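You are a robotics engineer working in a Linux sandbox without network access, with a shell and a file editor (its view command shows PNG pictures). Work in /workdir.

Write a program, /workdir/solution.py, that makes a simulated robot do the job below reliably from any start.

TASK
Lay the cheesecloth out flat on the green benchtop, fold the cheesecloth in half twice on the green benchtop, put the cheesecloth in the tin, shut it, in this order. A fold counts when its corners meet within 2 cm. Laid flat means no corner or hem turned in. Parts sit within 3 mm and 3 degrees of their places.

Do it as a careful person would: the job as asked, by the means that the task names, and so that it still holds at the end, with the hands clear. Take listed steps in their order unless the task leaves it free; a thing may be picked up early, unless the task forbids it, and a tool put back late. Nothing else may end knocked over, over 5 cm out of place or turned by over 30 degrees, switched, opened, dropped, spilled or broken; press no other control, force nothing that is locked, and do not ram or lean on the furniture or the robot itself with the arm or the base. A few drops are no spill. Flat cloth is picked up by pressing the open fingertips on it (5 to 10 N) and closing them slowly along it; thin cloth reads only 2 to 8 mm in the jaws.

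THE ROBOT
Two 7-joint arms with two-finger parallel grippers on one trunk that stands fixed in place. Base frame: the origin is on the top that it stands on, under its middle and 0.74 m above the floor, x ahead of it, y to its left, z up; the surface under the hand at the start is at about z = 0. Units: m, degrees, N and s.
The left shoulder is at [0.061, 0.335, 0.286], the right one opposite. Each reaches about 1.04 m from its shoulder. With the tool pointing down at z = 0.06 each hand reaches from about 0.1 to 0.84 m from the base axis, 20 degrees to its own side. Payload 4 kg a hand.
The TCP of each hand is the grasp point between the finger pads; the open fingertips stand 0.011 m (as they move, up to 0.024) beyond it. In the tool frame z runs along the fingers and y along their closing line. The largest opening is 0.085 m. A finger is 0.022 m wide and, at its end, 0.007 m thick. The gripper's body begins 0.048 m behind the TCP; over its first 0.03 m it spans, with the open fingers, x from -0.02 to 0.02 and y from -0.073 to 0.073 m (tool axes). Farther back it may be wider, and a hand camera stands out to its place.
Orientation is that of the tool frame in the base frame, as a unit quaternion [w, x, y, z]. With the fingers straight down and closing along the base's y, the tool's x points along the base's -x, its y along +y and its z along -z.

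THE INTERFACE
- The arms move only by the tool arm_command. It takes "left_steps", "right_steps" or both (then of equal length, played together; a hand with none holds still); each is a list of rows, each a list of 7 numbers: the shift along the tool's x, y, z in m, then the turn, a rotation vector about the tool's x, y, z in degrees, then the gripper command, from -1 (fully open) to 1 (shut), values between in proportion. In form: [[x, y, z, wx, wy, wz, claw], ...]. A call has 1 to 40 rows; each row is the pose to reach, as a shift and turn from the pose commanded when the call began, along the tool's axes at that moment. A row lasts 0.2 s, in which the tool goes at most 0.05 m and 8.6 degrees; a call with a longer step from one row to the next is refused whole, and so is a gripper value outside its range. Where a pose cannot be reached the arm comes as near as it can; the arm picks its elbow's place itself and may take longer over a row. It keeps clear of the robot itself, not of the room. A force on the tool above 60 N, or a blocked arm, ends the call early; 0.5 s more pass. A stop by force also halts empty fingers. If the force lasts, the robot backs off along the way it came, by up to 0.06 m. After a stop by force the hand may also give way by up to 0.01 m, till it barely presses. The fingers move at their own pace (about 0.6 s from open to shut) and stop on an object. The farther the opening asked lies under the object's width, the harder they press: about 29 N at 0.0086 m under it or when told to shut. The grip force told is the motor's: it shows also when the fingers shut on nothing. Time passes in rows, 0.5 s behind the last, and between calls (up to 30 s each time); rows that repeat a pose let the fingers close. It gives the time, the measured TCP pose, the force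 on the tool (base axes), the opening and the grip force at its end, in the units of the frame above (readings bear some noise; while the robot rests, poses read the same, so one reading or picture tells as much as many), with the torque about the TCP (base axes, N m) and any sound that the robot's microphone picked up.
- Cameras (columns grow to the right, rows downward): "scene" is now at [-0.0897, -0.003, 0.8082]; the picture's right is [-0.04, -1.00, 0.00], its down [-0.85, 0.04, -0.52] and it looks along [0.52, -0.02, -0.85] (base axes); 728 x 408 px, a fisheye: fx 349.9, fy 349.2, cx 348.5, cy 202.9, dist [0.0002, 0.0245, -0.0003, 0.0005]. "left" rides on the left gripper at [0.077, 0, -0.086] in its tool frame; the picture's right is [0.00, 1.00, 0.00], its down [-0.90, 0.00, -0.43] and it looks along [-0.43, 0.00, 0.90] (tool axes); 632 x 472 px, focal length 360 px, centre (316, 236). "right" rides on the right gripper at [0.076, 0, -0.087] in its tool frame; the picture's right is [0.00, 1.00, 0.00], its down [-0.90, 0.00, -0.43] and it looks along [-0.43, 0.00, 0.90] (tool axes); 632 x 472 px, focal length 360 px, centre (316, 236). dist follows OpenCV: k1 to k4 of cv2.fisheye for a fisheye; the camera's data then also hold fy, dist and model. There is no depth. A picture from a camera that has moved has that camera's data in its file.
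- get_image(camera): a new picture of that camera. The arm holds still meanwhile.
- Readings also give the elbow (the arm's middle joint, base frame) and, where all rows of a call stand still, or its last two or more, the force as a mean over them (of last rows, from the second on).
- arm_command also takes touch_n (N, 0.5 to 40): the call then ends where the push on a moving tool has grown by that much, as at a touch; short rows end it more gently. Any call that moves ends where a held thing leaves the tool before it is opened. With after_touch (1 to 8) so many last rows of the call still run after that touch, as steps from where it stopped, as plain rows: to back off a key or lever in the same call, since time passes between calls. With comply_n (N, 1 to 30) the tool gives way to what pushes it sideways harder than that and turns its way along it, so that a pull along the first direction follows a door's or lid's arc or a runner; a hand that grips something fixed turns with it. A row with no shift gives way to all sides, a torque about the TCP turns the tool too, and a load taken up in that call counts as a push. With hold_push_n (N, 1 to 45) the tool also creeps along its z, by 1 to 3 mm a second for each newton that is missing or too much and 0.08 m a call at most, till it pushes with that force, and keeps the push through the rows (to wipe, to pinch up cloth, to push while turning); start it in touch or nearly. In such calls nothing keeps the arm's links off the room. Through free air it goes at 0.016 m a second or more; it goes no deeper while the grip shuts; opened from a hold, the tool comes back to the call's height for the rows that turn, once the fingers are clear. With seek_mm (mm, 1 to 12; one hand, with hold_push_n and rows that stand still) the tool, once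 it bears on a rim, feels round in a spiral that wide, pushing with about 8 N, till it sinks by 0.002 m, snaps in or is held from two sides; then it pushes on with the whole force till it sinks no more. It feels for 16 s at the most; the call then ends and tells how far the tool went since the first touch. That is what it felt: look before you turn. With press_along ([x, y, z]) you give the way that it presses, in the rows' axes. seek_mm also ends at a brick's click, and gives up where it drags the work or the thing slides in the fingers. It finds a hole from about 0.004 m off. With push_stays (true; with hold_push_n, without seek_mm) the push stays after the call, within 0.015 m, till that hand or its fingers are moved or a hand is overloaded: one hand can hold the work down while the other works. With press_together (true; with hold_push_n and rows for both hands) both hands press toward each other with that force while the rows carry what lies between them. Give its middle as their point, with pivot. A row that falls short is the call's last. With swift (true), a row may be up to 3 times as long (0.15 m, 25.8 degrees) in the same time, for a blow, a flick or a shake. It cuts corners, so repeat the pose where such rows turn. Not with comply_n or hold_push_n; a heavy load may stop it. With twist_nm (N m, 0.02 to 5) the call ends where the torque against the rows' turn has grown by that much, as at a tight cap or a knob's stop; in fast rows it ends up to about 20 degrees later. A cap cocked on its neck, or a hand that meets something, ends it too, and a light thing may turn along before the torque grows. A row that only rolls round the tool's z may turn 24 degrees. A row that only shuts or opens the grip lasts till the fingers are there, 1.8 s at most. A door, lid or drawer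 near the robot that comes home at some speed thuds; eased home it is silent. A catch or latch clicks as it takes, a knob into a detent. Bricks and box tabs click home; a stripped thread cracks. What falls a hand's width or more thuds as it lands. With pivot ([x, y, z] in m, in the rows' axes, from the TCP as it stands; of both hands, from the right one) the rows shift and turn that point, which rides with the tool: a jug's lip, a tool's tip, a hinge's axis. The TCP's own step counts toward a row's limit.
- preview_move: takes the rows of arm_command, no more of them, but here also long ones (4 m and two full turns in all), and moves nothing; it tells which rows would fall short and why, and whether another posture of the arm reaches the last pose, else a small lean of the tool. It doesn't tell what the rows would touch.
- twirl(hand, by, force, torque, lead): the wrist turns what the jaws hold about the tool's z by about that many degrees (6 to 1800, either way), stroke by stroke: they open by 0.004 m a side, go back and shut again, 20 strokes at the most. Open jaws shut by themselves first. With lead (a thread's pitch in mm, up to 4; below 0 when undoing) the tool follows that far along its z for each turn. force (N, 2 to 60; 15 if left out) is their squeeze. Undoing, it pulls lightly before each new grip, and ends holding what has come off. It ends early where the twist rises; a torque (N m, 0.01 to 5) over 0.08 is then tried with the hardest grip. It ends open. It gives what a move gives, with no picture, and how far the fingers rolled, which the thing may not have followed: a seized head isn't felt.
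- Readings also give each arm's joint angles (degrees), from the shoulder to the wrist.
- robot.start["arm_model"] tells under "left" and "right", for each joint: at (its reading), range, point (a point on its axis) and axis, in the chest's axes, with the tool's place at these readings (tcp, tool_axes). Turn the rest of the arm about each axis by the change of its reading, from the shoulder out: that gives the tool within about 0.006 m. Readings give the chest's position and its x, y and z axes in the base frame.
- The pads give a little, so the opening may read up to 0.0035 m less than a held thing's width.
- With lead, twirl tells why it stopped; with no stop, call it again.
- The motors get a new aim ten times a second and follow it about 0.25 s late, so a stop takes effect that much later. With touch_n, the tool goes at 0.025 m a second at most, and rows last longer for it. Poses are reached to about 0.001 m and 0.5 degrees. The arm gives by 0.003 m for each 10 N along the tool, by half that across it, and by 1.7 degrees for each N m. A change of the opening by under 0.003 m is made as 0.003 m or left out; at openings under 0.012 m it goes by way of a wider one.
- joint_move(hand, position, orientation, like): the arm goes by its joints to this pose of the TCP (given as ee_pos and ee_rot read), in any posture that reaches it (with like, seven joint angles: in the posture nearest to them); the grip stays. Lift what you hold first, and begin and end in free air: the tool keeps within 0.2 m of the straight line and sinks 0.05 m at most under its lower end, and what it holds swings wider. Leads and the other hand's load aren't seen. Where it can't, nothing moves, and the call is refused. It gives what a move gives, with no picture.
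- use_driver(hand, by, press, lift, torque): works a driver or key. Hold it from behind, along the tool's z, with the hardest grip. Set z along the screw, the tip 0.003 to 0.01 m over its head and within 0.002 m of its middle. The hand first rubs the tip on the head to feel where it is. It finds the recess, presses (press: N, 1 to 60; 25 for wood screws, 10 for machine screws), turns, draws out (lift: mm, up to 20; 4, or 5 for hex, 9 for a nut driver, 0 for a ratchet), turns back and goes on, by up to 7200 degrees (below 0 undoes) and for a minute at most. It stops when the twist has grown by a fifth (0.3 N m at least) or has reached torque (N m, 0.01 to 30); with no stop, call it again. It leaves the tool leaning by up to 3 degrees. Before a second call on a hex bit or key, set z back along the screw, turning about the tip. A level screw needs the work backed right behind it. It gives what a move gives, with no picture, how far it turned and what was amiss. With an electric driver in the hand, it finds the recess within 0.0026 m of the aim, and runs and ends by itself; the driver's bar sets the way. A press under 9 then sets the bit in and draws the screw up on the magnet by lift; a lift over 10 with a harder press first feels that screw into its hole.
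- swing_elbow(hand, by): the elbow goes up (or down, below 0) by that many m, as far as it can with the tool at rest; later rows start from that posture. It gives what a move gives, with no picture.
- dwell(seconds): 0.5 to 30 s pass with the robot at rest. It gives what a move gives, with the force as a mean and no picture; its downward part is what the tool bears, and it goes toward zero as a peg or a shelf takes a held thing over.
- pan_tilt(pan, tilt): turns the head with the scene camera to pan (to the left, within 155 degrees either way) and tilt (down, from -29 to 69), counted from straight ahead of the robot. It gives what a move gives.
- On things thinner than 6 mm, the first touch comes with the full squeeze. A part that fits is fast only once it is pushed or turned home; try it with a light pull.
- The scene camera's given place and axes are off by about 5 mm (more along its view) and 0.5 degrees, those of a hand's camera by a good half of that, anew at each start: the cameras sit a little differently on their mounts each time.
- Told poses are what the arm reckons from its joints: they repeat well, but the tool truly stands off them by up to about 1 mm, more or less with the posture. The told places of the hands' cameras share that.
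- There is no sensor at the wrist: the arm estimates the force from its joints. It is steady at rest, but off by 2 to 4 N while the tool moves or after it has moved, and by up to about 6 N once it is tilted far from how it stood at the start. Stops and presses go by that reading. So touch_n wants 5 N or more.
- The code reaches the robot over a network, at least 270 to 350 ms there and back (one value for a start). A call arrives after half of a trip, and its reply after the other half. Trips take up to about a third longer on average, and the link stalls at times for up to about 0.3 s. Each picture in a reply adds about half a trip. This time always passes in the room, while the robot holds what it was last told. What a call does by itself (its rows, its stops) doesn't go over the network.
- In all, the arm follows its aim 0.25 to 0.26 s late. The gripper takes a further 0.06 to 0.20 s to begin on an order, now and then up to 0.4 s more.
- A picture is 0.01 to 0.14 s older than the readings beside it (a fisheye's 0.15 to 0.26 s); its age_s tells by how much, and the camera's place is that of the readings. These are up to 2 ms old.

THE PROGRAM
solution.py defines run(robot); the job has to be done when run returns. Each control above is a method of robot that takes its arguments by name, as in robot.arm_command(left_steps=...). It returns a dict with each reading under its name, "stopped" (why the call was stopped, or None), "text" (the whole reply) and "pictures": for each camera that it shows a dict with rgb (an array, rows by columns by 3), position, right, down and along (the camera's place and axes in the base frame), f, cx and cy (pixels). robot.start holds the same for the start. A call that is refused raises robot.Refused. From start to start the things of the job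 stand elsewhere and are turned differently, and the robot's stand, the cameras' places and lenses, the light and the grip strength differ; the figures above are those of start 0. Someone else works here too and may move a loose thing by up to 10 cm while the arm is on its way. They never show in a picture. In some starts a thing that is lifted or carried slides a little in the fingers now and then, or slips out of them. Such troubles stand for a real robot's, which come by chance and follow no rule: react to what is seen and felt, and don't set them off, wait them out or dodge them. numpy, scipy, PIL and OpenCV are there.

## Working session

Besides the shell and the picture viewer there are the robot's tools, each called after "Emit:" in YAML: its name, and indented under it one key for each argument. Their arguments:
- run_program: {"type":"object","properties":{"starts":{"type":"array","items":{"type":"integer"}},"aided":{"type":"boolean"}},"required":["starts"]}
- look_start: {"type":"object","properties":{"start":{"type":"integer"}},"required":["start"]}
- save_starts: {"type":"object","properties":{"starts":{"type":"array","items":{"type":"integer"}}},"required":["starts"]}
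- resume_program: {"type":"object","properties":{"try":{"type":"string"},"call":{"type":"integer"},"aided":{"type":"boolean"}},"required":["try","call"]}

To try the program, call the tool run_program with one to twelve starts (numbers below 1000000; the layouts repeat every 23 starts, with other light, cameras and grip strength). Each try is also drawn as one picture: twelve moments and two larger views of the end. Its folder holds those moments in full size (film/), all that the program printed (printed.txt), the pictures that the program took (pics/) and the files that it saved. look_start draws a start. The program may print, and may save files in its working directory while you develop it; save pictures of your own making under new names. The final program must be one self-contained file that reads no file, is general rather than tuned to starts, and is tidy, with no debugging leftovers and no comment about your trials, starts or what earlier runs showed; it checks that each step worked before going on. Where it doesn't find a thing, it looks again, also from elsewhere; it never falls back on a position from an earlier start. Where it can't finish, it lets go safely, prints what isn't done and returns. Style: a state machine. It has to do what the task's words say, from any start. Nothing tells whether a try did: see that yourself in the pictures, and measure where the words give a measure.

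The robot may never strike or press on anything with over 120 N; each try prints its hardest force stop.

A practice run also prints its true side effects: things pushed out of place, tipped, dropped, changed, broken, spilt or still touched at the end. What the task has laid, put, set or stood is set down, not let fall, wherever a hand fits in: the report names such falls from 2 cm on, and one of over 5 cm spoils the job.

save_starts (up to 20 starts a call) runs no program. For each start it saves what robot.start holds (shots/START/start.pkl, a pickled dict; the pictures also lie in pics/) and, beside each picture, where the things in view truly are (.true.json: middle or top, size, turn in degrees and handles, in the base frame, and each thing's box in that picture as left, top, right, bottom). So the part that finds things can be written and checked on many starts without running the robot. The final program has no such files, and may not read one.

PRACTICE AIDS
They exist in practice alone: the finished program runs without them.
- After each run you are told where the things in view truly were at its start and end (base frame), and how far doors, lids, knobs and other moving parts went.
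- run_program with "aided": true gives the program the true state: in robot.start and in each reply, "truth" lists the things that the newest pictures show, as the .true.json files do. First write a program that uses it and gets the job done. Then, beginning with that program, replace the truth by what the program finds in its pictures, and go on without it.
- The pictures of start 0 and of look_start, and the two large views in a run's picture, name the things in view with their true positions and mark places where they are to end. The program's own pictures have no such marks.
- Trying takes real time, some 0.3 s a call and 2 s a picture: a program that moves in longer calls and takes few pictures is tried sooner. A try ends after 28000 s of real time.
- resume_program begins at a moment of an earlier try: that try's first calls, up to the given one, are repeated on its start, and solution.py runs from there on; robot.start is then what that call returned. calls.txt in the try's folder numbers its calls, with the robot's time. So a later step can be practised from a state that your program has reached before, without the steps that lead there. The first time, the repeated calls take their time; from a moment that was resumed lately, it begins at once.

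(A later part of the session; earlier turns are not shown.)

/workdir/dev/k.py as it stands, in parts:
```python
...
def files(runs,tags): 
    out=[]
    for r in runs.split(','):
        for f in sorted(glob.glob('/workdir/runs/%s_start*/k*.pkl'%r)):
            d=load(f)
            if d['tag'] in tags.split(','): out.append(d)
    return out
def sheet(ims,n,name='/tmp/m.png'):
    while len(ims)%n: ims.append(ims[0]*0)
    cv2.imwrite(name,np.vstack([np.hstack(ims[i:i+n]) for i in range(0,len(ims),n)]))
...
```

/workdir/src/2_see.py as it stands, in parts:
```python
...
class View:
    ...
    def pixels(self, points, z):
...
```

```bash
cd /workdir; cat src/4_job.py
```

```text
# ---------------------------------------------------------------- the job

FLAT, HALF = (0.338, 0.368), (0.16, 0.192)
# Openings of the shut jaws: on nothing, and on both layers of a double hem
EMPTY, BOTH_LAYERS = 0.0006, (0.005, 0.0085)
# How far the top corner may seem from the one under it, after one fold and after two
STRIP_GAP, PACKET_GAP = 0.013, 0.017
STEPS = ("lay the cloth flat", "fold it once", "fold it again", "put it in the tin", "shut the tin")


class Job:
    """The state machine: each state is a method that returns the next one, or None at the end."""

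    VISITS = {"survey": 14, "make_room": 10, "inspect": 200, "unfold": 12, "spread": 80, "check_flat": 60, "iron": 50,
              "fold_once": 20, "check_strip": 80, "fold_again": 40, "change_ends": 30, "check_packet": 20, "slide": 20, "stow": 12,
              "check_tin": 20, "take_out": 8, "bring_lid": 16, "shut": 10, "check_lid": 10, "finish": 2}

    def __init__(self, robot):
        self.robot = robot
        self.arms = Arms(robot)
        self.eyes = Eyes(robot, self.arms)
        self.dice = np.random.default_rng(0)
        self.visits = Counter()
        self.done = 0
        self.folds = []
        self.place = self.cloth = self.corners = self.expected = self.sliding = None
        self.flaws, self.ironings, self.ends_tried = [], 0, []
        self.last_held, self.held_a_hem = None, False
        self.best_area, self.stalls = 0.0, 0

    def run(self):
        state = self.survey
        while state:
            name = state.__name__
            self.visits[name] += 1
            try:
                if self.visits[name] > self.VISITS[name]:
                    raise Stuck(f"'{name}' was tried too often")
                state = state()
            except (Setback, self.robot.Refused) as trouble:
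                print(f"{name}: {trouble}")
                self.let_go()
                state = self.after(trouble)
            except Stuck as trouble:
                self.let_go()
                print(f"Stopped, as {trouble}. Not done: {', '.join(STEPS[self.done:])}.")
                return

    def after(self, trouble):
        """The state that looks at things anew after a setback."""
        if isinstance(trouble, Lost) or (self.place is None and self.done < 4):
            return self.survey
        return self.bring_lid if self.done >= 4 else self.inspect

    # ------------------------------------------------------------ states

    def survey(self):
        eyes = self.eyes
        eyes.survey()
        if self.done >= 4:
            return self.bring_lid
        self.place, self.cloth = None, eyes.search_cloth()
        if eyes.hand is None:
            eyes.calibrate()
        eyes.tin, _ = eyes.measure(eyes.tin, False, eyes.hand)
        return self.make_room

    def make_room(self):
        """Choose where to spread the cloth, and move the lid aside if it lies there."""
        eyes = self.eyes
        heap = [bounding_rectangle(self.cloth.outline)] if self.cloth else []
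        for place in workplaces(eyes)[::2]:
            free = clearance(place.outline(), eyes.lid.outline()) > LID_ROOM
            move = None if free else lid_move(eyes, [square(place.centre, place.yaw, CLOTH + 2 * LID_ROOM), *heap])
            if free or move:
                if move:
                    self.move_lid(*move, heap)
                self.place = place
                self.expected = (self.cloth.centre, place.yaw) if self.cloth else None
                return self.inspect
        raise Stuck("there is no room to lay the cloth flat")

    def inspect(self):
        """Look at the cloth: is it a flat square, a strip that has been folded once, a packet, or none of these?"""
        self.cloth = self.look_at_cloth()
        if self.cloth is None:
            return self.check_tin
        shapes = ((FLAT, FLAT, self.check_flat), (FLAT, HALF, self.check_strip), (HALF, HALF, self.check_packet))
        for count, (long_side, short_side, check) in enumerate(shapes[:len(self.folds) + 1]):
            self.corners = self.cloth.shaped(long_side, short_side)
            if self.corners is not None and depth_inside(self.eyes.bench, self.corners).min() > 0:
                self.folds = self.folds[:count]
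                return check
        return self.start_over()

    def unfold(self):
        """A packet that has turned out badly is opened by the top one of its loose corners."""
        tip = max(self.cloth.tips(), key=lambda tip: tip.xy @ sum(self.folds))
        self.folds = []
        options = [(pinch.cost, hand, pinch) for hand in HANDS for pinch in tip_pinches(hand, tip, 0, True)
                   if pinch.cost < 1 and fingers_fit(pinch, self.eyes)]
        if not options:
            return self.spread
        self.expected, self.last_held = (self.place.centre, self.place.yaw), None
        self.pull_out(*min(options, key=lambda option: option[0])[1:])
        return self.inspect

    def spread(self):
        """Hang the cloth up by two tips and lay it down; tips that were hidden come out that way.

        Chance has the more say in the choice of tips the longer the cloth has not come out any wider.
        """
        self.stalls = 0 if self.cloth.area > self.best_area + 0.008 else self.stalls + 1
        self.best_area, self.ironings = max(self.best_area, self.cloth.area), 0
        layered = 0.36 < self.cloth.area / CLOTH ** 2 < 0.62

        def was_held(tip):
            return self.last_held is not None and np.linalg.norm(self.last_held - tip.xy, axis=1).min() < 0.07

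        def bias(start, end):
            known = (-1.0 if self.held_a_hem else 1.5) if was_held(start) and was_held(end) else 0.0
            return known + 0.1 * min(self.stalls, 4) * self.dice.standard_normal()

        def top_only(tip):
            if was_held(tip):
                return layered and self.held_a_hem
            return layered and self.stalls > 0 and 65 < tip.opening < 130 and self.dice.random() < 0.7

        grip = best_hem_grip(self.cloth, self.place, self.eyes, bias, top_only)
        self.expected, self.last_held, self.held_a_hem = (self.place.centre, self.place.yaw), None, False
        if grip is None or self.stalls % 6 == 5:
            self.pull_out(*self.single_pinch())
        else:
            self.pinch(grip[0])
            self.lay(grip[1])
        return self.inspect

    def check_flat(self):
        """See whether the cloth lies without a ridge, and with no corner or hem turned in."""
        self.flaws = self.cloth.flaws(self.corners)
        if len(self.cloth.creases(0.006)) > 300 or (self.flaws and self.ironings >= 2):
            return self.start_over()
        if self.flaws:
            return self.iron
        self.done, self.best_area = 1, 0.0
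        return self.fold_once

    def iron(self):
        """Stroke turned corners and hems outward."""
        self.ironings += 1
        for edge, outward in self.flaws:
            options = [(stroke.cost + length(edge - SHOULDER[hand][:2]), hand, stroke) for hand in HANDS
                       for stroke in strokes_at(hand, edge, outward, 0.055 if self.folds else 0.072)
                       if stroke.cost < 1 and fingers_fit(stroke, self.eyes)]
            if options:
                _, hand, stroke = min(options, key=lambda option: option[0])
                self.approach({hand: stroke.pose.but(xy=stroke.anchor, gap=0.0)})
                self.stroke({hand: stroke})
        return self.inspect

    def fold_once(self):
        fold = first_fold(self.corners, direction(self.place.yaw), self.eyes)
        if fold.cost == math.inf:
            return self.start_over()
        self.pinch(fold.pinches)
        self.fold_over(fold, FIRST)
        return self.inspect

    def check_strip(self):
        """See whether the corners meet at both ends of the strip."""
        loose = self.folds[0]
        self.flaws = self.cloth.flaws(self.corners)
        for aside in (leftward(loose), -leftward(loose)):
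            corner = max(self.corners, key=lambda point: point @ (loose + aside))
            if self.eyes.corner_gap(corner, unit(loose + aside)) > (STRIP_GAP if self.ironings else 0.0085):
                self.flaws.append((corner - 0.014 * aside, heading(loose)))
        if self.flaws:
            return self.iron if self.ironings < 2 else self.start_over()
        self.done = 2
        return self.fold_again

    def fold_again(self):
        """Fold from an end only where the jaws hold both of its layers; else let it go and try the other end."""
        def best(corners):
            return second_fold(corners, self.folds[0], self.eyes, self.ends_tried)

        fold = best(self.corners)[1]
        if fold.cost == math.inf:
            return self.make_way(lambda corners: best(corners)[0])
        (hand, pinch), = fold.pinches.items()
        self.pinch(fold.pinches)
        if BOTH_LAYERS[0] - 0.0001 * self.visits["fold_once"] < self.arms.opening(hand) < BOTH_LAYERS[1]:
            self.fold_over(fold, SECOND)
            return self.inspect
        self.unpinch(hand, pinch, -fold.across)
        if not self.ends_tried:
            self.ends_tried.append(fold.across)
            return self.change_ends
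        self.folds, self.done = [], 0
        return self.inspect

    def change_ends(self):
        """Find the corners of the strip anew, by its tips, since the end that has been pinched is dented."""
        cloth = self.cloth = self.look_at_cloth()
        if cloth is None:
            return self.inspect
        loose, ahead = self.folds[0], self.ends_tried[0]
        dented, fresh, closed = map(cloth.tip_toward, (loose - ahead, loose + ahead, ahead - loose))
        self.corners = anticlockwise([dented, fresh, closed, closed + dented - fresh])
        if (abs(length(fresh - dented) - CLOTH) > 0.025 or not HALF[0] < length(fresh - closed) < HALF[1]
                or self.eyes.corner_gap(dented, unit(loose - ahead)) > STRIP_GAP):
            return self.start_over()
        return self.fold_again

    def check_packet(self):
        """See whether the top corner of the packet meets the others."""
        outward = unit(sum(self.folds))
        if self.eyes.corner_gap(max(self.corners, key=lambda point: point @ outward), outward) > PACKET_GAP:
            return self.start_over()
        self.done = 3
        return self.stow

    def slide(self):
        """Press on the middle of the folded cloth and slide it, as it is, to where the arms can go on with it."""
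        arms, (hand, pose, by) = self.arms, self.sliding
        self.approach({hand: pose})
        arms.move(Leg({hand: pose}, 0.015))
        arms.send([arms.all([hand])] * 4, hold_push_n=6)
        self.expected = pose.xy + by, heading(self.folds[-1])
        self.last_held = self.last_held + by
        shares = np.linspace(0, 1, round(length(by) / 0.006) + 1)[1:]
        arms.send([{hand: arms.pose[hand].shifted(by * share)} for share in shares], hold_push_n=6)
        arms.lift([hand], 0.05)
        return self.change_ends if self.ends_tried else self.inspect

    def stow(self):
        """Hang the packet up by its loose corners and draw it down into the tin."""
        cost, hand, pinch, path, way = plan_stowing(self.corners, sum(self.folds), self.eyes)
        if cost == math.inf:
            return self.make_way(lambda corners: plan_stowing(corners, sum(self.folds), self.eyes)[0])
        self.pinch({hand: pinch})
        held, inward = self.arms.pose[hand].but(lean=(0.0, 0.0)), direction(pinch.inward)
        self.carry(Leg({hand: held.shifted(0.04 * inward, z=path[0].z / 2)}, 0.02),
                   Leg({hand: eased(hand, held.shifted(0.1 * inward, z=path[0].z), False)[1]}, 0.02),
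                   Leg({hand: path[0]}, 0.025, arc=True), Leg({hand: path[0]}, rows=3))
        self.carry(*(Leg({hand: pose}, 0.015) for pose in path[1:]))
        self.unpinch(hand, pinch, way)
        return self.check_tin

    def check_tin(self):
        """See whether the folded cloth lies inside the tin."""
        eyes = self.eyes
        eyes.tin, view = eyes.measure(eyes.tin, False, eyes.hand)
        self.cloth = find_cloth_in_tin(view, eyes.tin)
        if self.cloth is None:
            self.expected = None
            return self.inspect
        if len(self.folds) == 2 and self.cloth.shaped(HALF, HALF) is not None:
            self.done = 4
            return self.bring_lid
        return self.take_out

    def take_out(self):
        """The cloth lies in the tin, but not folded: back onto the benchtop with it."""
        self.folds, self.done, self.best_area = [], 0, 0.0
        hand, tin = self.eyes.hand, self.eyes.tin
        spots = square(tin.centre, tin.yaw, 0.12)
        anchor = min([*spots, *(spots + np.roll(spots, 1, axis=0)) / 2, tin.centre], key=lambda spot: length(spot - self.cloth.centre))
        self.expected = self.place.centre, self.place.yaw
        self.pull_out(hand, min(pinches_at(hand, anchor, tin.yaw, TOP_LAYER), key=lambda pinch: pinch.cost))
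        return self.inspect

    def bring_lid(self):
        """Get the lid onto the benchtop within reach of the hand at the tin."""
        eyes = self.eyes
        on_tin = clearance(eyes.lid.outline(), eyes.tin.outline()) < 0.005
        effort = max(lid_grip(eyes.hand, eyes.lid, self.seat())[0], viewpoint(eyes.hand, eyes.lid.centre, LID_PLATE + 0.42, eyes.lid.yaw, 90.0)[0])
        if not on_tin and effort < 0.5 + 0.05 * self.visits["bring_lid"]:
            return self.shut
        move = lid_move(eyes, [], eyes.hand)
        if move is None:
            raise Stuck("the lid is out of reach")
        self.move_lid(*move, [])
        return self.check_tin if on_tin else self.bring_lid

    def shut(self):
        """Measure the tin and the lid with the same camera, and lower the one into the other."""
        eyes, hand = self.eyes, self.eyes.hand
        eyes.tin, _ = eyes.measure(eyes.tin, False, hand)
        eyes.lid, _ = eyes.measure(eyes.lid, True, hand)
        if lid_grip(hand, eyes.lid, self.seat())[0] > 1.5:
            return self.bring_lid
        self.carry_lid(hand, self.seat(), TIN_RIM + 0.01)
        return self.check_lid

    def check_lid(self):
        """See whether the lid sits level, low and square in the tin."""
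        eyes, seat = self.eyes, self.seat()
        lid = eyes.lid = eyes.measure(eyes.lid, True, eyes.hand)[0]
        if (length(lid.centre - seat.centre) > 0.008 or abs(wrap(lid.yaw - seat.yaw, 90)) > 3
                or lid.z > seat.z + 0.0035 or lid.tilt() > 1.2):
            raise Setback("the lid does not sit in the tin")
        self.done = 5
        return self.finish

    def finish(self):
        with suppress(Setback):
            self.arms.travel({hand: rest_pose(hand) for hand in HANDS})
        print("Done: the cloth is folded twice and lies in the shut tin.")

    # ------------------------------------------------------------ handling the cloth

    def look_at_cloth(self):
        """The cloth as a hand camera sees it from above, or None where it is not on the benchtop."""
        eyes, cloth = self.eyes, None
        for attempt in range(4):
            if self.expected is None:
                cloth = eyes.search_cloth()
                if cloth is None:
                    return None
                self.expected = cloth.centre, self.place.yaw
            centre, yaw = self.expected
            height = (0.6, 0.5, 0.42)[len(self.folds)] if attempt == 0 else 0.62
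            view = eyes.look_down(centre, height, yaw, 180.0)
            if eyes.boxes_moved(view):
                raise Lost("the tin or the lid has moved")
            cloth = eyes.cloth_in(view, centre, 0.36, 0.001)
            if cloth and (cloth.whole or attempt >= 2):
                return cloth
            if cloth:
                a, b, c, _ = bounding_rectangle(cloth.outline)
                self.expected = (a + c) / 2, heading(min(b - a, c - b, key=length))
            else:
                self.expected = None
        return cloth

    def approach(self, poses):
        """Bring these hands over their poses, and the other one out of the way."""
        idle = {hand: rest_pose(hand) for hand in HANDS if hand not in poses}
        self.arms.travel({**idle, **{hand: pose.but(z=0.065) for hand, pose in poses.items()}})

    def pinch(self, pinches):
        """Press the open fingers on the cloth, close them along it, and make sure that they hold it."""
        arms = self.arms
        grip = min((pinch.grip for pinch in pinches.values()), key=lambda grip: grip.push)
        self.approach({hand: pinch.pose for hand, pinch in pinches.items()})
        arms.move({hand: pinch.pose.but(z=0.001 if grip.rock else 0.006) for hand, pinch in pinches.items()}, touch=14)
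        if max(arms.pose[hand].z for hand in pinches) > 0.035:
            raise Setback("the fingers met something above the cloth")
        arms.send([arms.all(pinches)] * (5 if grip.rock else 4), hold_push_n=grip.push)
        arms.send([{hand: pinch.closing(arms.pose[hand], share) for hand, pinch in pinches.items()}
                   for share in (*np.linspace(0, 1, 9 if grip.rock else 5)[1:], 1.0)], hold_push_n=grip.push)
        arms.move(Leg({hand: arms.pose[hand].but(z=arms.pose[hand].z + 0.02, lean=pinch.untilted() if grip.rock else arms.pose[hand].lean)
                       for hand, pinch in pinches.items()}, 0.01 if grip.rock else 0.04), within=1.0)
        if min(map(arms.opening, pinches)) < EMPTY:
            raise Setback("the fingers closed on nothing")

    def carry(self, *legs):
        """Move with a load, which must stay in the fingers."""
        hands = {hand for leg in legs for hand in leg.poses}
        if not self.arms.move(*legs, watch=True) or min(map(self.arms.opening, hands)) < EMPTY:
            raise Setback("the load slipped out of the fingers")

    def release(self, hands, sweep, slide=0.0, height=0.04):
        """Open the fingers, sliding meanwhile, and sweep on to tip the pleat that they held outward."""
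        opened = {hand: pose.shifted(slide) for hand, pose in self.arms.all(hands, gap=max(0.03, 2 * length(slide))).items()}
        swept = {hand: pose.shifted(sweep) for hand, pose in opened.items()}
        self.arms.move(Leg(opened, rows=3), Leg(swept, 0.008), {hand: pose.but(z=height) for hand, pose in swept.items()})

    def unpinch(self, hand, pinch, outward):
        """Undo a pinch: the inner finger pins the cloth while the outer one draws the pleat out."""
        pose, gap = self.arms.pose[hand], pinch.grip.bite
        if pose.z > 0.016:
            self.arms.move(Leg({hand: pose.but(z=0.01)}, 0.01))
        self.open_along({hand: replace(pinch, pose=pose.shifted(outward * gap / 2, gap=gap), anchor=pose.xy)})
        self.arms.lift([hand], 0.07)

    def smooth_hem(self, holds, outward):
        """Iron the pleats out of the hem that the hands have just let go of at these poses."""
        strokes = {}
        for hand, pose in holds.items():
            options = strokes_at(hand, pose.xy + (BITE + 0.004) * outward, heading(outward), STROKE.bite)
            stroke = min(options, key=lambda option: abs(option.pose.yaw - pose.yaw))
            if abs(stroke.pose.yaw - pose.yaw) < 45 and stroke.cost < 1 and fingers_fit(stroke, self.eyes):
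                strokes[hand] = stroke
        if strokes:
            self.stroke(strokes)

    def stroke(self, strokes):
        """Press the shut fingers on the cloth and open them so that only the outer one moves."""
        shut = {hand: stroke.pose.but(xy=stroke.anchor, gap=0.0) for hand, stroke in strokes.items()}
        self.arms.move(Leg({hand: pose.but(z=0.04) for hand, pose in shut.items()}, rows=3),
                       Leg({hand: pose.but(z=0.007 + 0.002 * len(self.folds) ** 2) for hand, pose in shut.items()}, 0.015))
        self.open_along(strokes)
        self.arms.lift(strokes, 0.04)

    def open_along(self, strokes):
        arms = self.arms
        arms.send([arms.all(strokes)] * 4, hold_push_n=STROKE.push)
        arms.send([{hand: arms.pose[hand].shifted((stroke.pose.xy - stroke.anchor) * share, gap=stroke.pose.gap * share,
                                                  z=arms.pose[hand].z - retreat(stroke.pose.gap * share))
                    for hand, stroke in strokes.items()} for share in (*np.linspace(0.125, 1, 8), 1.0)], hold_push_n=STROKE.push)

    def lay(self, yaws):
        """Hang the cloth up, draw it taut between the hands, and lay it down away from the robot."""
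        arms, place = self.arms, self.place

        def poses(span, stage):
            return {hand: place.holding(hand, span, yaws[hand], stage)[1] for hand in HANDS}

        def held_span():
            return length(arms.pose["left"].xy - arms.pose["right"].xy)

        top = place.stages()[0]
        room = min(clearance(place.outline(), box.outline()) for box in (self.eyes.tin, self.eyes.lid))
        widest = next((span for span in np.arange(min(WIDEST_HOLD, CLOTH + 2 * room - 0.06), CLOTH, -0.02)
                       if all(place.holding(hand, span, yaws[hand], top)[0] < 0.8 for hand in HANDS)), CLOTH)
        self.carry(Leg(arms.all(z=0.1), 0.025))
        if held_span() < NARROWEST_HOLD:
            apart = unit(arms.pose["left"].xy - arms.pose["right"].xy) * (NARROWEST_HOLD - held_span()) / 2
            if not arms.move(Leg({hand: arms.pose[hand].shifted(SIDE[hand] * apart) for hand in HANDS}, 0.004), touch=8):
                self.open_and_rise(["right"], 0.04, 0.03)
                arms.travel({"right": rest_pose("right")})
                return self.trail("left")
        self.carry(Leg(poses(np.clip(held_span() - 0.008, NARROWEST_HOLD, widest), top), 0.03))
        span = widest if arms.move(Leg(poses(widest, top), 0.004), touch=6) else held_span() - 0.006
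        a_hem = span < CLOTH - 0.005
        self.carry(*(Leg(poses(span, stage), 0.025 if stage[0] else 0.01)
                     for stage in place.stages(HEM_DROP if a_hem else DIAGONAL_DROP)))
        holds = arms.all()
        self.last_held = np.array([pose.xy for pose in holds.values()])
        self.release(HANDS, 0.02 * direction(place.yaw))
        if a_hem:
            self.smooth_hem(holds, direction(place.yaw))

    def single_pinch(self):
        """A hand and a good tip for it alone, or else the middle of the cloth."""
        options = [(pinch.cost - tip.merit + 0.2 * self.dice.standard_normal(), hand, pinch) for tip in self.cloth.tips()
                   for hand in HANDS for pinch in tip_pinches(hand, tip, 0, self.stalls % 2 == 1)]
        options += [(pinch.cost + 2, hand, pinch) for hand in HANDS for inward in (0, 90)
                    for pinch in pinches_at(hand, self.cloth.centre, inward, TOP_LAYER)]
        options = [option for option in options if option[2].cost < 1.2 and fingers_fit(option[2], self.eyes)]
        if not options:
            raise Stuck("the cloth is out of reach")
        return min(options, key=lambda option: option[0])[1:]

    def pull_out(self, hand, pinch):
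        """Hang the cloth up by one point and trail it slantwise over the workplace."""
        self.pinch({hand: pinch})
        self.trail(hand)

    def trail(self, hand):
        middle = easiest_yaw(hand, self.place.centre)
        yaw = float(np.clip(self.arms.pose[hand].yaw, middle - 90, middle + 90))
        path = [eased(hand, Pose(self.place.point(ahead, SIDE[hand] * left), z, yaw, 0.0), z < 0.1)[1]
                for ahead, left, z in ((-0.13, -0.15, 0.40), (0.0, 0.0, 0.2), (0.1, 0.13, 0.04), (0.12, 0.15, 0.008))]
        self.carry(Leg({hand: eased(hand, self.arms.pose[hand].but(z=0.3, lean=(0.0, 0.0)), False)[1]}, 0.03),
                   Leg({hand: path[0]}, 0.03, arc=True), *(Leg({hand: pose}, 0.025) for pose in path[1:]))
        self.release([hand], 0.02 * direction(self.place.yaw))

    def fold_over(self, fold, style):
        """Carry the pinched hem over, so high that the cloth hangs and drags nothing along."""
        self.folds.append(fold.across)
        self.expected, self.ironings, self.ends_tried = (fold.outline.mean(axis=0), heading(fold.across)), 0, []
        self.last_held, self.held_a_hem = fold.outline[2:], len(self.folds) == 1
        starts = self.arms.all(fold.pinches)
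        self.carry(*(Leg({hand: between(starts[hand], top, share).but(z=z) for hand, top in fold.tops.items()}, 0.02)
                     for share, z in ((0.35, 0.48 * style.height), (1.0, style.height))),
                   *(Leg({hand: between(fold.tops[hand], goal, share).but(z=z + 0.0002 * length(goal.lean))
                          for hand, goal in fold.goals.items()}, step)
                     for share, z, step in ((0.6, 0.48 * style.height, 0.02), (0.94, style.rest + 0.012, 0.02), (1.0, style.rest, 0.007))))
        self.release(list(fold.pinches), style.sweep * fold.across, style.slide * fold.across)

    def make_way(self, cost_there):
        """The state that goes on where the next step cannot be done as the folded cloth lies."""
        self.sliding = plan_sliding(self.corners, cost_there, self.eyes)
        return self.slide if self.sliding else self.start_over()

    def start_over(self):
        """The state that begins to lay the cloth flat anew."""
        self.done = 0
        if len(self.folds) == 2 and self.cloth.area < 0.4 * CLOTH ** 2:
            return self.unfold
        self.folds = []
        return self.spread

    # ------------------------------------------------------------ handling the lid

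    def seat(self):
        """The lid as it lies in the shut tin."""
        return replace(self.eyes.tin, size=LID, z=TIN_RIM + LID_PLATE - LID_PLUG, slope=(0.0, 0.0))

    def move_lid(self, hand, spot, obstacles):
        """Put the lid on a free spot, carrying it no higher than the things on the way demand."""
        eyes = self.eyes
        eyes.lid, _ = eyes.measure(eyes.lid, True, hand)
        _, start, end = lid_grip(hand, eyes.lid, spot)
        free = all(clearance(outline, other) > 0.005 for _, outline in lid_way(hand, eyes.lid, start, end)
                   for other in (eyes.tin.outline(), *obstacles))
        self.carry_lid(hand, spot, 0.015 if free else 0.075)

    def carry_lid(self, hand, goal, height):
        """Take the lid by its knob, carry it with its underside at that height, and set it down at the goal."""
        arms, eyes = self.arms, self.eyes
        _, start, end = lid_grip(hand, eyes.lid, goal)
        arms.travel({hand: start.but(z=start.z + 0.042)})
        if not arms.move({hand: start}, touch=14):
            raise Setback("the fingers met something at the knob")
        arms.move(Leg({hand: start.but(gap=KNOB + 0.01)}), Leg({hand: start.but(gap=0.0)}, rows=2))
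        if abs(arms.opening(hand) - KNOB) > 0.004:
            raise Setback("the knob is not between the fingers")
        start, end = start.but(gap=0.0), end.but(gap=0.0)
        above = max(end.z - goal.z + LID_PLATE + height, start.z + 0.012)
        try:
            self.carry(Leg({hand: start.but(z=above)}, 0.015),
                       *(Leg({hand: pose.but(z=above)}, 0.025) for pose, _ in lid_way(hand, eyes.lid, start, end)[1:]),
                       Leg({hand: end.but(z=min(above, end.z + 0.014))}, 0.015, rows=3))
        except Setback:
            eyes.lid = replace(eyes.lid, centre=arms.pose[hand].xy, yaw=eyes.lid.yaw + arms.pose[hand].yaw - start.yaw)
            raise
        eyes.lid = goal
        arms.move(Leg({hand: end.but(z=end.z - 0.001)}, 0.003), touch=20)
        self.open_and_rise([hand], 0.075, 0.1)

    # ------------------------------------------------------------ letting go

    def open_and_rise(self, hands, gap, by):
        self.arms.move(Leg(self.arms.all(hands, gap=gap), rows=2), within=1.0)
        self.arms.lift(hands, by)

    def let_go(self):
        """Lower whatever the hands hold until it rests, open them and lift them clear."""
        arms = self.arms
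        try:
            for hand in HANDS:
                if arms.gap[hand] == 0 and arms.opening(hand) > EMPTY and arms.pose[hand].z > 0.015:
                    arms.move({hand: arms.pose[hand].but(z=min(arms.pose[hand].z, 0.12))}, within=1.0)
                    arms.move({hand: arms.pose[hand].but(z=0.012)}, touch=14, within=1.0)
            for hand in HANDS:
                if arms.pose[hand].z < 0.13 or arms.gap[hand] == 0:
                    self.open_and_rise([hand], max(arms.gap[hand], arms.opening(hand) + 0.03), max(0.0, 0.13 - arms.pose[hand].z))
        except (Setback, self.robot.Refused) as trouble:
            print(f"letting go: {trouble}")


def run(robot):
    Job(robot).run()
```

```bash
cd /workdir; cat dev/9_dev.py; cat dev/kk.py; python3 dev/kk.py 096
```

```text
# ================================================================ development only
import os, time, traceback, json, pickle
_log = open("log.txt", "w")
def say(*a): print(*a, file=_log, flush=True)
def _r(a, n=3): return np.round(np.asarray(a, float), n).tolist()
def claim(name):
    for i in range(1000):
        try: os.mkdir('/tmp/claim_%s_%d' % (name, i)); return i
        except FileExistsError: pass
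class Spy:
    def __init__(s, robot): s.r = robot; s.start = robot.start; s.Refused = robot.Refused; s.truth = {}; s.t = 0; s.n = 0; s.keep(robot.start)
    def keep(s, r):
        s.t = r.get("t", s.t)
        for a in r.get("truth", []) or []:
            old = s.truth.get(a["name"])
            if old and a["name"] == "tin" and length(np.subtract(old["centre"], a["centre"])) > 0.0025: say("  TINMOVED", old["centre"], a["centre"])
            s.truth[a["name"]] = a
    def __getattr__(s, name):
        def call(**k):
            try: r = getattr(s.r, name)(**k)
            except s.Refused as e: say("    REFUSED", name, k.get("hand"), e); raise
            s.keep(r); s.n += 1
            if name == "arm_command":
                hs = [h for h in HANDS if h + "_steps" in k]
                say("    #%d t=%.1f rows=%d" % (s.n, r["t"], len(k[hs[0] + "_steps"])), {a: b for a, b in k.items() if "steps" not in a} or "", (r["stopped"] or "")[:70],
                    *[(h[0], _r(r[h + "_ee_pos"]), _r(r[h + "_force"], 0), r[h + "_opening"], [round(r[h + "_joint angles"][q]) for q in (0, 1, 2)]) for h in hs], *[l[:200] for l in r["text"].split("\n") if "out of reach" in l or "short" in l])
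            else: say("    #%d" % s.n, name, {a: _r(b) if isinstance(b, list) else b for a, b in k.items()})
            return r
        return call
def cloth_truth():
    c = SPY.truth.get("cheesecloth")
    return c and {k: c.get(k) for k in ("own_corners", "lies_open", "top_z")}
def wrap_method(cls, name, before=None, after=None):
    old = getattr(cls, name)
    def new(self, *a, **k):
        if before: before(self, *a, **k)
        r = old(self, *a, **k)
        if after: after(self, r, *a, **k)
        return r
    new.__name__ = name; setattr(cls, name, new)
_shots = [0]
def draw_cloth(cloth, tag, marks=()):
    im = np.exp(np.dstack([cloth.seen.light + cloth.seen.not_red - cloth.seen.not_blue, cloth.seen.light + cloth.seen.not_red + 0.27, cloth.seen.light])) * 90
    im = np.ascontiguousarray(np.uint8(np.clip(im * cloth.seen.valid[..., None], 0, 255))); g = cloth.grid
    pt = lambda p: tuple(map(int, g.cells(p)))
    for t in cloth.tips()[:8]: cv2.circle(im, pt(t.xy), int(4 + 8 * max(0, t.merit)), (0, 255, 255), 1)
    c = cloth_truth()
    for p in (c["own_corners"] if c else []): cv2.drawMarker(im, pt(p[:2]), (0, 0, 255), cv2.MARKER_CROSS, 9, 1)
    for h, p in marks:
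        d = direction(p.inward) * p.pose.gap / 2; cv2.line(im, pt(p.pose.xy - d), pt(p.pose.xy + d), (255, 0, 0) if h == "left" else (255, 255, 0), 3)
    im = np.ascontiguousarray(im[::-1, ::-1].transpose(1, 0, 2)); k = (len(im) - 560) // 2
    cv2.imwrite("v%02d_%s.png" % (_shots[0], tag), im[k:-k, k:-k] if k > 0 else im)
def describe(cloth):
    try:
        q = cloth.corners()
        say("  SHAPE area %.4f whole %s sides %s blunt %s wavy %.4f creases %d corners %s" % (cloth.area, cloth.whole, _r([length(b - a) for a, b in sides(q)], 4), _r(cloth.blunting(q)), cloth.waviness(q), len(cloth.creases(0.006)), _r(q)))
    except Exception as e: say("  SHAPE area %.4f" % cloth.area, e)
    say("  TRUE", json.dumps(cloth_truth()))
def after_look(job, cloth):
    _shots[0] += 1
    if cloth:
        describe(cloth); draw_cloth(cloth, "cloth")
        pickle.dump(dict(outline=cloth.outline, truth=cloth_truth(), bench=job.eyes.bench, tin=vars(job.eyes.tin), lid=vars(job.eyes.lid), place=vars(job.place), folds=job.folds,
                         origin=cloth.grid.origin, step=cloth.grid.step, values=np.float16(cloth.seen.values), valid=cloth.seen.valid), open("c%02d.pkl" % _shots[0], "wb"))
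def after_measure(eyes, r, box, is_lid, hand):
    b = r[0]; t = SPY.truth.get("blue tin lid" if is_lid else "tin")
    say("  BOX", "lid" if is_lid else "tin", hand, _r(b.centre, 4), "z %.4f tilt %.2f" % (b.z, b.tilt()), t and ("err", _r((b.centre - t["centre"][:2]) * 1000, 1), round(wrap(b.yaw - t["yaw"], 90), 2), "true", t["centre"], t.get("tilt")))
def after_tin(job, r):
    _shots[0] += 1
    if job.cloth: describe(job.cloth); draw_cloth(job.cloth, "tin")
for _n in Job.VISITS: wrap_method(Job, _n, before=lambda job, _n=_n: say("STATE", _n, "t=%.1f" % SPY.t, "real=%.0f" % (time.time() - T0)))
wrap_method(Job, "look_at_cloth", after=after_look)
wrap_method(Job, "check_tin", after=after_tin)
wrap_method(Job, "pinch", before=lambda job, p, *a: (draw_cloth(job.cloth, "cloth", p.items()), say("  PINCH", [(h, _r(x.anchor), round(x.inward), round(x.pose.yaw), _r(x.pose.lean, 0), round(x.cost, 2), x.grip is TOP_LAYER) for h, x in p.items()])))
wrap_method(Job, "release", before=lambda job, *a, **k: say("  HELD", json.dumps(cloth_truth())))
wrap_method(Job, "make_room", after=lambda job, r: say("  PLACE", job.place, "bench", _r(job.eyes.bench), "mount", {h: _r(m, 4) for h, m in job.eyes.mount.items()}, "lid", job.eyes.lid, SPY.truth.get("green benchtop")))
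wrap_method(Eyes, "measure", after=after_measure)
_print = print
def print(*a, **k):
    if "file" not in k: say("PRINT", *a)
    else: _print(*a, **k)
def run(robot):
    global SPY, T0
    SPY, T0 = Spy(robot), time.time()
    exec(open("/workdir/dev/variant.py").read(), globals())
    try: globals().get("experiment", lambda r: Job(r).run())(SPY)
    except Exception: say("CRASH", traceback.format_exc())
    say("END t=%.1f real=%.0f" % (SPY.t, time.time() - T0), json.dumps(cloth_truth()), SPY.truth.get("blue tin lid"), SPY.truth.get("tin"))
def setup(robot, run):
    """A job as it stood in that earlier try, from its log."""
    text = open("/workdir/runs/%s/log.txt" % run).read(); line = [l for l in text.split("\n") if "PLACE" in l][-1]
    job = Job(robot); e = job.eyes; array = np.array
    job.place = eval(re.search(r"Workplace\(.*?run_up=[\d.]+\)", line).group(0)); e.bench = np.array(eval(re.search(r"bench (\[\[.*?\]\])", line).group(1)))
    e.mount = {h: np.array(m) for h, m in eval(re.search(r"mount (\{.*?\})", line).group(1)).items()}; e.hand = list(e.mount)[0]
    e.lid = eval(re.search(r"lid (Box\(.*?slope=.*?\)\))", line).group(1))
    t = [a for a in json.load(open("/workdir/shots/%d/pics/000_scene.true.json" % (int(run.split("start")[1]) % 23)))["things"] if a["name"] == "tin"][0]
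    e.tin = Box(np.array(t["centre"][:2]), t["yaw"], TIN, TIN_RIM); job.expected = job.place.centre, job.place.yaw
    return job
def _vary(name, **choices):
    """Before each visit of that state, set these globals to the next of their choices."""
    count = [0]
    def before(job, *a):
        k = _k + count[0]; count[0] += 1; kw = {}
        for key, values in choices.items():
            kw[key] = values[k % len(values)]; k //= len(values)
        flat = {}
        for key, value in kw.items(): flat.update(value if isinstance(value, dict) else {key: value})
        for key, value in flat.items():
            if key in globals(): globals()[key] = value
            else:
                o = {"fold_once": FIRST, "fold_again": SECOND, "stow": CORNERS}[name]
                setattr(o.grip if key in Grip.__annotations__ and name != "stow" else o, key, value)
        say("  VARY", name, flat)
    wrap_method(Job, name, before=before)
def stop_at(*names, real=900):
    def before(job, *a, _n=None):
        if _n in names or time.time() - T0 > real: raise Stuck("enough")
    for n in Job.VISITS: wrap_method(Job, n, before=lambda job, _n=n: before(job, _n=_n))
wrap_method(Job, "release", after=lambda job, *a, **k: say("  RELEASED", json.dumps(cloth_truth())))
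wrap_method(Job, "pinch", after=lambda job, r, p, *a: say("  OPENING", *["%.1f" % (1000 * job.arms.opening(h)) for h in p]))
def close_up(job, corner, inward, tag, z=0.0):
    """A close picture of a corner, for the checks."""
    with suppress(Setback):
        view = job.eyes.look_down(corner + 0.008 * inward, 0.21 + z, heading(inward), 45.0)
        pickle.dump(dict(rgb=view.lens["rgb"], lens={k: v for k, v in view.lens.items() if k != "rgb"}, position=view.position, axes=view.axes, bench=view.bench_colour, corner=corner, corners=job.corners, inward=inward, folds=job.folds, tag=tag, truth=cloth_truth()), open("k%03d.pkl" % SPY.n, "wb"))
        say("  CLOSE", SPY.n, tag, json.dumps(cloth_truth()))
def _K():
    c = cloth_truth()
    if not c: return "K?"
    c = np.array(c["own_corners"]); D = c[:, None] - c[None]; return "K%d/%d" % (1000 * np.linalg.norm(D, axis=2).max(), 1000 * np.linalg.norm(D[..., :2], axis=2).max())
def keep_view(view, tag, **more):
    pickle.dump(dict(rgb=view.lens["rgb"], lens={k: v for k, v in view.lens.items() if k != "rgb"}, position=view.position, axes=view.axes, bench=view.bench_colour, tag=tag, truth=cloth_truth(), **more), open("k%03d.pkl" % SPY.n, "wb"))
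_last_view = [None]
wrap_method(Eyes, "view", after=lambda eyes, view, camera: _last_view.__setitem__(0, view))
def after_gap(eyes, gap, corner, outward):
    c = cloth_truth(); n = 2 if not c or c["lies_open"] > 0.38 else 4; k = ""
    if c:
        t = np.array(c["own_corners"]); t = t[np.argsort(np.linalg.norm(t[:, :2] - corner, axis=1))[:n]]; D = t[:, None] - t[None]
        k = "K%d/%d" % (1000 * np.linalg.norm(D, axis=2).max(), 1000 * np.linalg.norm(D[..., :2], axis=2).max())
    keep_view(_last_view[0], "f1" if n == 2 else "f2", corner=corner, inward=-outward); say("  GAP", SPY.n, "D%d" % (1000 * gap), k)
wrap_method(Eyes, "corner_gap", after=after_gap)
import glob,re,json,sys,numpy as np
AB={'spread':'s','unfold':'U','iron':'i','slide':'>','take_out':'OUT','shut':'shut','finish':'FIN','survey':'sv','make_room':'','bring_lid':'bl'}
for d in sorted(glob.glob('/workdir/runs/%s_start*'%sys.argv[1]), key=lambda s:int(s.split('start')[-1])):
    out=[]
    for l in open(d+'/log.txt'):
        if l.startswith('STATE'):
            st=l.split()[1]
            if AB.get(st): out.append(AB[st])
        if l.startswith('  OPENING') and st in('fold_once','fold_again','stow'): out.append({'fold_once':'F1','fold_again':'F2','stow':'ST'}[st]+('' if st=='fold_once' else '['+','.join(l.split()[1:])+']'))
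        if l.startswith('  GAP'): out.append(''.join(l.split()[2:]))
        if l.startswith('  NOTE pat'): out.append('pat('+','.join(l.split()[3:]).replace('K','')+')')
        if l.startswith('  NOTE') and st=='stow' and l.split()[1] in('down','unpinched'): out.append(l.split()[1][0]+l.split()[2])
        if l.startswith('PRINT') or l.startswith('CRASH') or 'TINMOVED' in l: out.append('<'+l.strip().replace('PRINT ','').replace('Stopped, as ','').replace('the load slipped out of the fingers','slip').replace('the fingers closed on nothing','empty').split('. Not')[0].split('Done:')[0][:56]+'>')
        if l.startswith('END'): out.append(' '.join(l.split()[1:3]))
    print(d.split('start')[-1]+':',re.sub(r'\bs( s\b)+',lambda m:'s%d'%m.group(0).count('s'),' '.join(out)))
322: sv s F1 D1K22/16 D26K49/49 i s <spread: empty> s <spread: empty> s2 F1 D29K22/16 D0K19/19 i D0K11/2 D0K19/19 F2[2.8] D0K7/1 F2[4.4] s <spread: empty> s <spread: empty> s <spread: empty> s <spread: empty> s5 F1 D7K19/10 D0K6/4 F2[3.2] D2K16/7 F2[6.8] D37K48/33 U s2 <enough> t=1066.4 real=2358
324: sv <make_room: the fingers met something at the knob> sv s3 F1 D1K16/16 D0K9/2 F2[6.4] D7K18/18 pat(18/18,18/18) pat(18/18,18/18) ST[4.8] dK56/53 uK46/46 OUT s4 F1 D0K6/4 D0K15/11 F2[6.8] D21K19/18 U s2 i i s i i s F1 D0K12/5 D0K10/9 <enough> t=1062.8 real=2306
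325: sv s2 <spread: slip> s <spread: the left hand fell short of its pose> s <spread: empty> s2 F1 D10K12/10 <check_strip: the left arm found no way to its pose> D10K12/10 <check_strip: the left arm found no way to its pose> D9K12/10 D0K3/2 i D10K12/10 <check_strip: the left arm found no way to its pose> D10K12/10 <check_strip: the left arm found no way to its pose> D10K12/10 <check_strip: the left arm found no way to its pose> D9K12/10 <check_strip: the left arm found no way to its pose> D10K12/10 <check_strip: the left arm found no way to its pose> D10K12/10 D0K3/2 F2[4.1] D0K7/2 F2[4.1] s3 i s2 <spread: slip> s i i s <enough> t=1152.7 real=2405
326: sv s5 i s i F1 D0K2/1 D0K5/5 F2[6.9] D4K10/7 pat(11/6,10/7) pat(8/8,9/7) ST[4.8] dK18/10 uK9/5 bl bl shut FIN <> t=617.0 real=1321
327: sv <make_room: the knob is not between the fingers> sv s4 i F1 D0K3/3 D0K7/7 F2[3.2] D0K10/10 F2[3.2] s3 F1 D0K3/3 D10K13/13 i D0K3/3 D10K12/12 F2[8.4] D32K16/14 U s2 i i s3 F1 D0K15/5 D18K32/31 i D1K15/5 D15K27/21 i D0K15/5 D15K27/21 s <enough> t=1114.1 real=2383
328: sv s3 F1 D6K10/6 D1K4/4 F2[3.9] D0K4/4 F2[8.1] U s5 i i s2 i i s F1 D0K2/2 D0K11/7 F2[2.9] D0K1/1 F2[4.4] s3 <enough> t=1029.1 real=2438
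329: sv s8 <spread: empty> s <spread: slip> s11 <enough> t=904.8 real=2302
330: sv <make_room: the knob is not between the fingers> sv s2 F1 s <spread: empty> s <spread: empty> s2 <spread: empty> s2 F1 D1K4/0 D0K7/7 F2[5.9] D9K17/13 > D9K17/13 pat(16/14,16/13) pat(14/14,17/14) ST[3.8] dK44/28 uK31/25 bl shut FIN <> t=692.4 real=1456
332: sv s2 F1 D16K18/17 D0K10/10 i D12K16/13 D0K10/10 F2[6.7] D12K20/14 > D11K19/15 pat(15/14,18/14) pat(14/14,17/15) ST[16.5] <stow: slip> D6K22/19 pat(17/16,18/16) pat(15/14,17/15) ST[4.1] dK26/10 uK24/24 OUT s2 <spread: slip> s <spread: slip> s4 <spread: slip> s4 <enough> t=1024.9 real=2388
333: sv s2 F1 D0K3/2 D0K13/13 F2[6.3] D15K22/16 pat(20/15,22/16) pat(13/13,20/15) ST[4.0] dK41/8 uK28/5 bl bl shut <shut: the knob is not between the fingers> bl shut FIN <> t=401.6 real=769
335: sv s2 F1 D18K24/16 D0K14/14 i D2K13/5 D0K13/13 > D4K14/6 D0K13/13 F2[6.1] D2K15/13 pat(15/14,16/14) pat(15/15,16/15) ST[8.3] dK54/50 uK86/85 OUT s5 <spread: empty> s5 F1 D0K23/17 D6K10/10 F2[3.2] D0K34/32 F2[2.9] s <spread: empty> s <spread: empty> <enough> t=1046.6 real=2396
336: sv s2 F1 D9K10/10 D0K1/1 i D9K11/11 D0K2/1 F2[3.1] D6K10/10 > D9K11/11 F2[2.7] s3 F1 D0K5/2 D4K4/4 F2[2.3] D6K3/0 F2[4.3] s3 F1 D2K4/4 D0K5/2 F2[3.5] D4K9/9 F2[2.7] s3 i F1 <enough> t=1001.2 real=2368
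```

```bash
cd /workdir; cat dev/k.py; grep -h "NOTE pinched" runs/096_*/log.txt | cut -c1-260; grep -h PLACE runs/096_*/log.txt | sed 's/.*bench \(\[\[.*\]\]\) mount.*/\1/' | head -12
```

```text
import pickle,glob,sys,numpy as np,cv2,math
exec(open('/workdir/src/1_base.py').read()); exec(open('/workdir/src/2_see.py').read())
def load(f):
    d=pickle.load(open(f,'rb')); v=View({**d['lens'],'rgb':d['rgb']},d['bench'],np.zeros((0,4)),True); v.position,v.axes=d['position'],d['axes']; d['view']=v
    t=np.array(d['truth']['own_corners']); n=2 if d['tag'].startswith('f1') else 4
    d['t']=t[np.argsort(np.linalg.norm(t[:,:2]-d['corner'],axis=1))[:n]]; D=d['t'][:,None]-d['t'][None]
    d['K3'],d['K2']=1000*np.linalg.norm(D,axis=2).max(),1000*np.linalg.norm(D[...,:2],axis=2).max(); d['name']=f.split('runs/')[1].replace('_start','/').replace('.pkl','')
    return d
def frame(d,step=0.0004,lo=-0.03,hi=0.075):
    a=direction(heading(d['inward'])-45); b=leftward(a); s=np.arange(lo,hi,step)
    return d['corner']+s[None,:,None]*a+s[:,None,None]*b,(lambda p:((p-d['corner'])@a-lo,(p-d['corner'])@b-lo))
def files(runs,tags): 
    out=[]
    for r in runs.split(','):
        for f in sorted(glob.glob('/workdir/runs/%s_start*/k*.pkl'%r)):
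            d=load(f)
            if d['tag'] in tags.split(','): out.append(d)
    return out
def sheet(ims,n,name='/tmp/m.png'):
    while len(ims)%n: ims.append(ims[0]*0)
    cv2.imwrite(name,np.vstack([np.hstack(ims[i:i+n]) for i in range(0,len(ims),n)]))
if __name__=='__main__':
    ims=[]; a,b=map(int,sys.argv[3].split(':'))
    for d in sorted(files(sys.argv[1],sys.argv[2]),key=lambda d:-d['K3'])[a:b]:
        step=0.0004; P,loc=frame(d,step); v=d['view']; z=0.005 if d['tag'][:2]=='f1' else 0.009
        w=v.pixels(P,z).astype(np.float32); im=cv2.remap(np.ascontiguousarray(d['rgb'][...,::-1]),w,None,cv2.INTER_CUBIC).astype(np.float32)
        m=np.percentile(im[130:,130:].reshape(-1,3),70,axis=0); im=np.uint8(np.clip((im/m-0.55)*400,0,255)).copy()
        for p in d['t']:
            q=v.on_plane(v.pixels(p[None,:2],p[2]),z)[0]; x,y=loc(q); cv2.circle(im,(int(x/step),int(y/step)),2,(0,0,255),-1); cv2.putText(im,'%d'%round(1000*p[2]),(int(x/step)-16,int(y/step)-3),0,.35,(0,0,255),1)
        cv2.putText(im,'%s %s K%d/%d'%(d['name'][4:],d['tag'],d['K3'],d['K2']),(3,14),0,.45,(0,255,255),1); ims.append(im)
    sheet(ims,6)
  NOTE pinched 135 K52/35 {'own_corners': [[0.163, -0.149, 0.001], [0.18, -0.118, 0.018], [0.184, -0.122, 0.017], [0.177, -0.117, 0.04]], 'lies_open': 0.25, 'top_z': 0.044}
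  NOTE pinched 200 K18/10 {'own_corners': [[0.224, -0.16, 0.027], [0.228, -0.164, 0.02], [0.224, -0.16, 0.038], [0.221, -0.156, 0.031]], 'lies_open': 0.24, 'top_z': 0.047}
  NOTE pinched 244 K43/27 {'own_corners': [[0.183, 0.075, 0.029], [0.183, 0.065, 0.017], [0.185, 0.092, 0.051], [0.183, 0.074, 0.031]], 'lies_open': 0.22, 'top_z': 0.051}
  NOTE pinched 134 K51/33 {'own_corners': [[0.131, 0.09, 0.003], [0.162, 0.078, 0.042], [0.16, 0.083, 0.039], [0.139, 0.077, 0.014]], 'lies_open': 0.25, 'top_z': 0.054}
  NOTE pinched 157 K25/12 {'own_corners': [[0.176, 0.084, 0.018], [0.173, 0.076, 0.042], [0.175, 0.078, 0.026], [0.174, 0.072, 0.023]], 'lies_open': 0.23, 'top_z': 0.047}
  NOTE pinched 107 K41/8 {'own_corners': [[0.274, -0.131, 0.012], [0.272, -0.129, 0.053], [0.278, -0.135, 0.02], [0.275, -0.132, 0.013]], 'lies_open': 0.23, 'top_z': 0.053}
  NOTE pinched 135 K14/10 {'own_corners': [[0.27, 0.214, 0.017], [0.272, 0.217, 0.013], [0.269, 0.214, 0.025], [0.277, 0.22, 0.014]], 'lies_open': 0.23, 'top_z': 0.04}
[[-0.064, -0.692], [0.631, -0.692], [0.631, 0.612], [-0.064, 0.612]]
[[-0.18, -0.4], [0.531, -0.4], [0.53, 0.916], [-0.18, 0.916]]
[[-0.408, -0.031], [0.092, -0.527], [1.007, 0.406], [0.511, 0.897]]
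[[-0.068, 0.6], [-0.068, -0.7], [0.63, -0.7], [0.632, 0.6]]
[[-0.124, 0.664], [-0.115, -0.66], [0.577, -0.656], [0.584, 0.668]]
[[-0.067, 0.61], [-0.062, -0.699], [0.63, -0.696], [0.625, 0.613]]
[[-0.16, -0.68], [0.534, -0.68], [0.529, 0.604], [-0.16, 0.604]]
[[-0.409, -0.021], [0.084, -0.518], [1.011, 0.405], [0.521, 0.9]]
[[-0.404, -0.02], [0.093, -0.517], [1.013, 0.411], [0.52, 0.904]]
[[-0.074, 0.616], [-0.066, -0.687], [0.632, -0.682], [0.629, 0.62]]
[[-0.084, 0.756], [-0.084, -0.548], [0.623, -0.548], [0.612, 0.756]]
[[-0.074, 0.596], [-0.068, -0.705], [0.631, -0.701], [0.629, 0.599]]
```

```bash
cd /workdir; cat > /tmp/sp.py <<'E'
import sys; sys.argv=['x']; exec(open('/workdir/dev/k.py').read().split("if __name__")[0])
ims=[]
for d in files('096','sp'):
    im=np.ascontiguousarray(d['rgb'][...,::-1]).copy(); v=d['view']
    for p in d['t']:
        q=v.pixels(p[None,:2],p[2])[0]; cv2.circle(im,tuple(map(int,q)),3,(0,0,255),-1); cv2.putText(im,'%d'%(1000*p[2]),tuple(map(int,q+4)),0,.5,(0,0,255),1)
    im=im[130:472,100:532].copy(); cv2.putText(im,'%s %.1f K%d/%d'%(d['name'],d['opening']*1000,d['K3'],d['K2']),(3,14),0,.5,(0,255,255),1); ims.append(im)
sheet(ims,4)
E
python3 /tmp/sp.py
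```

```text
(no output)
```

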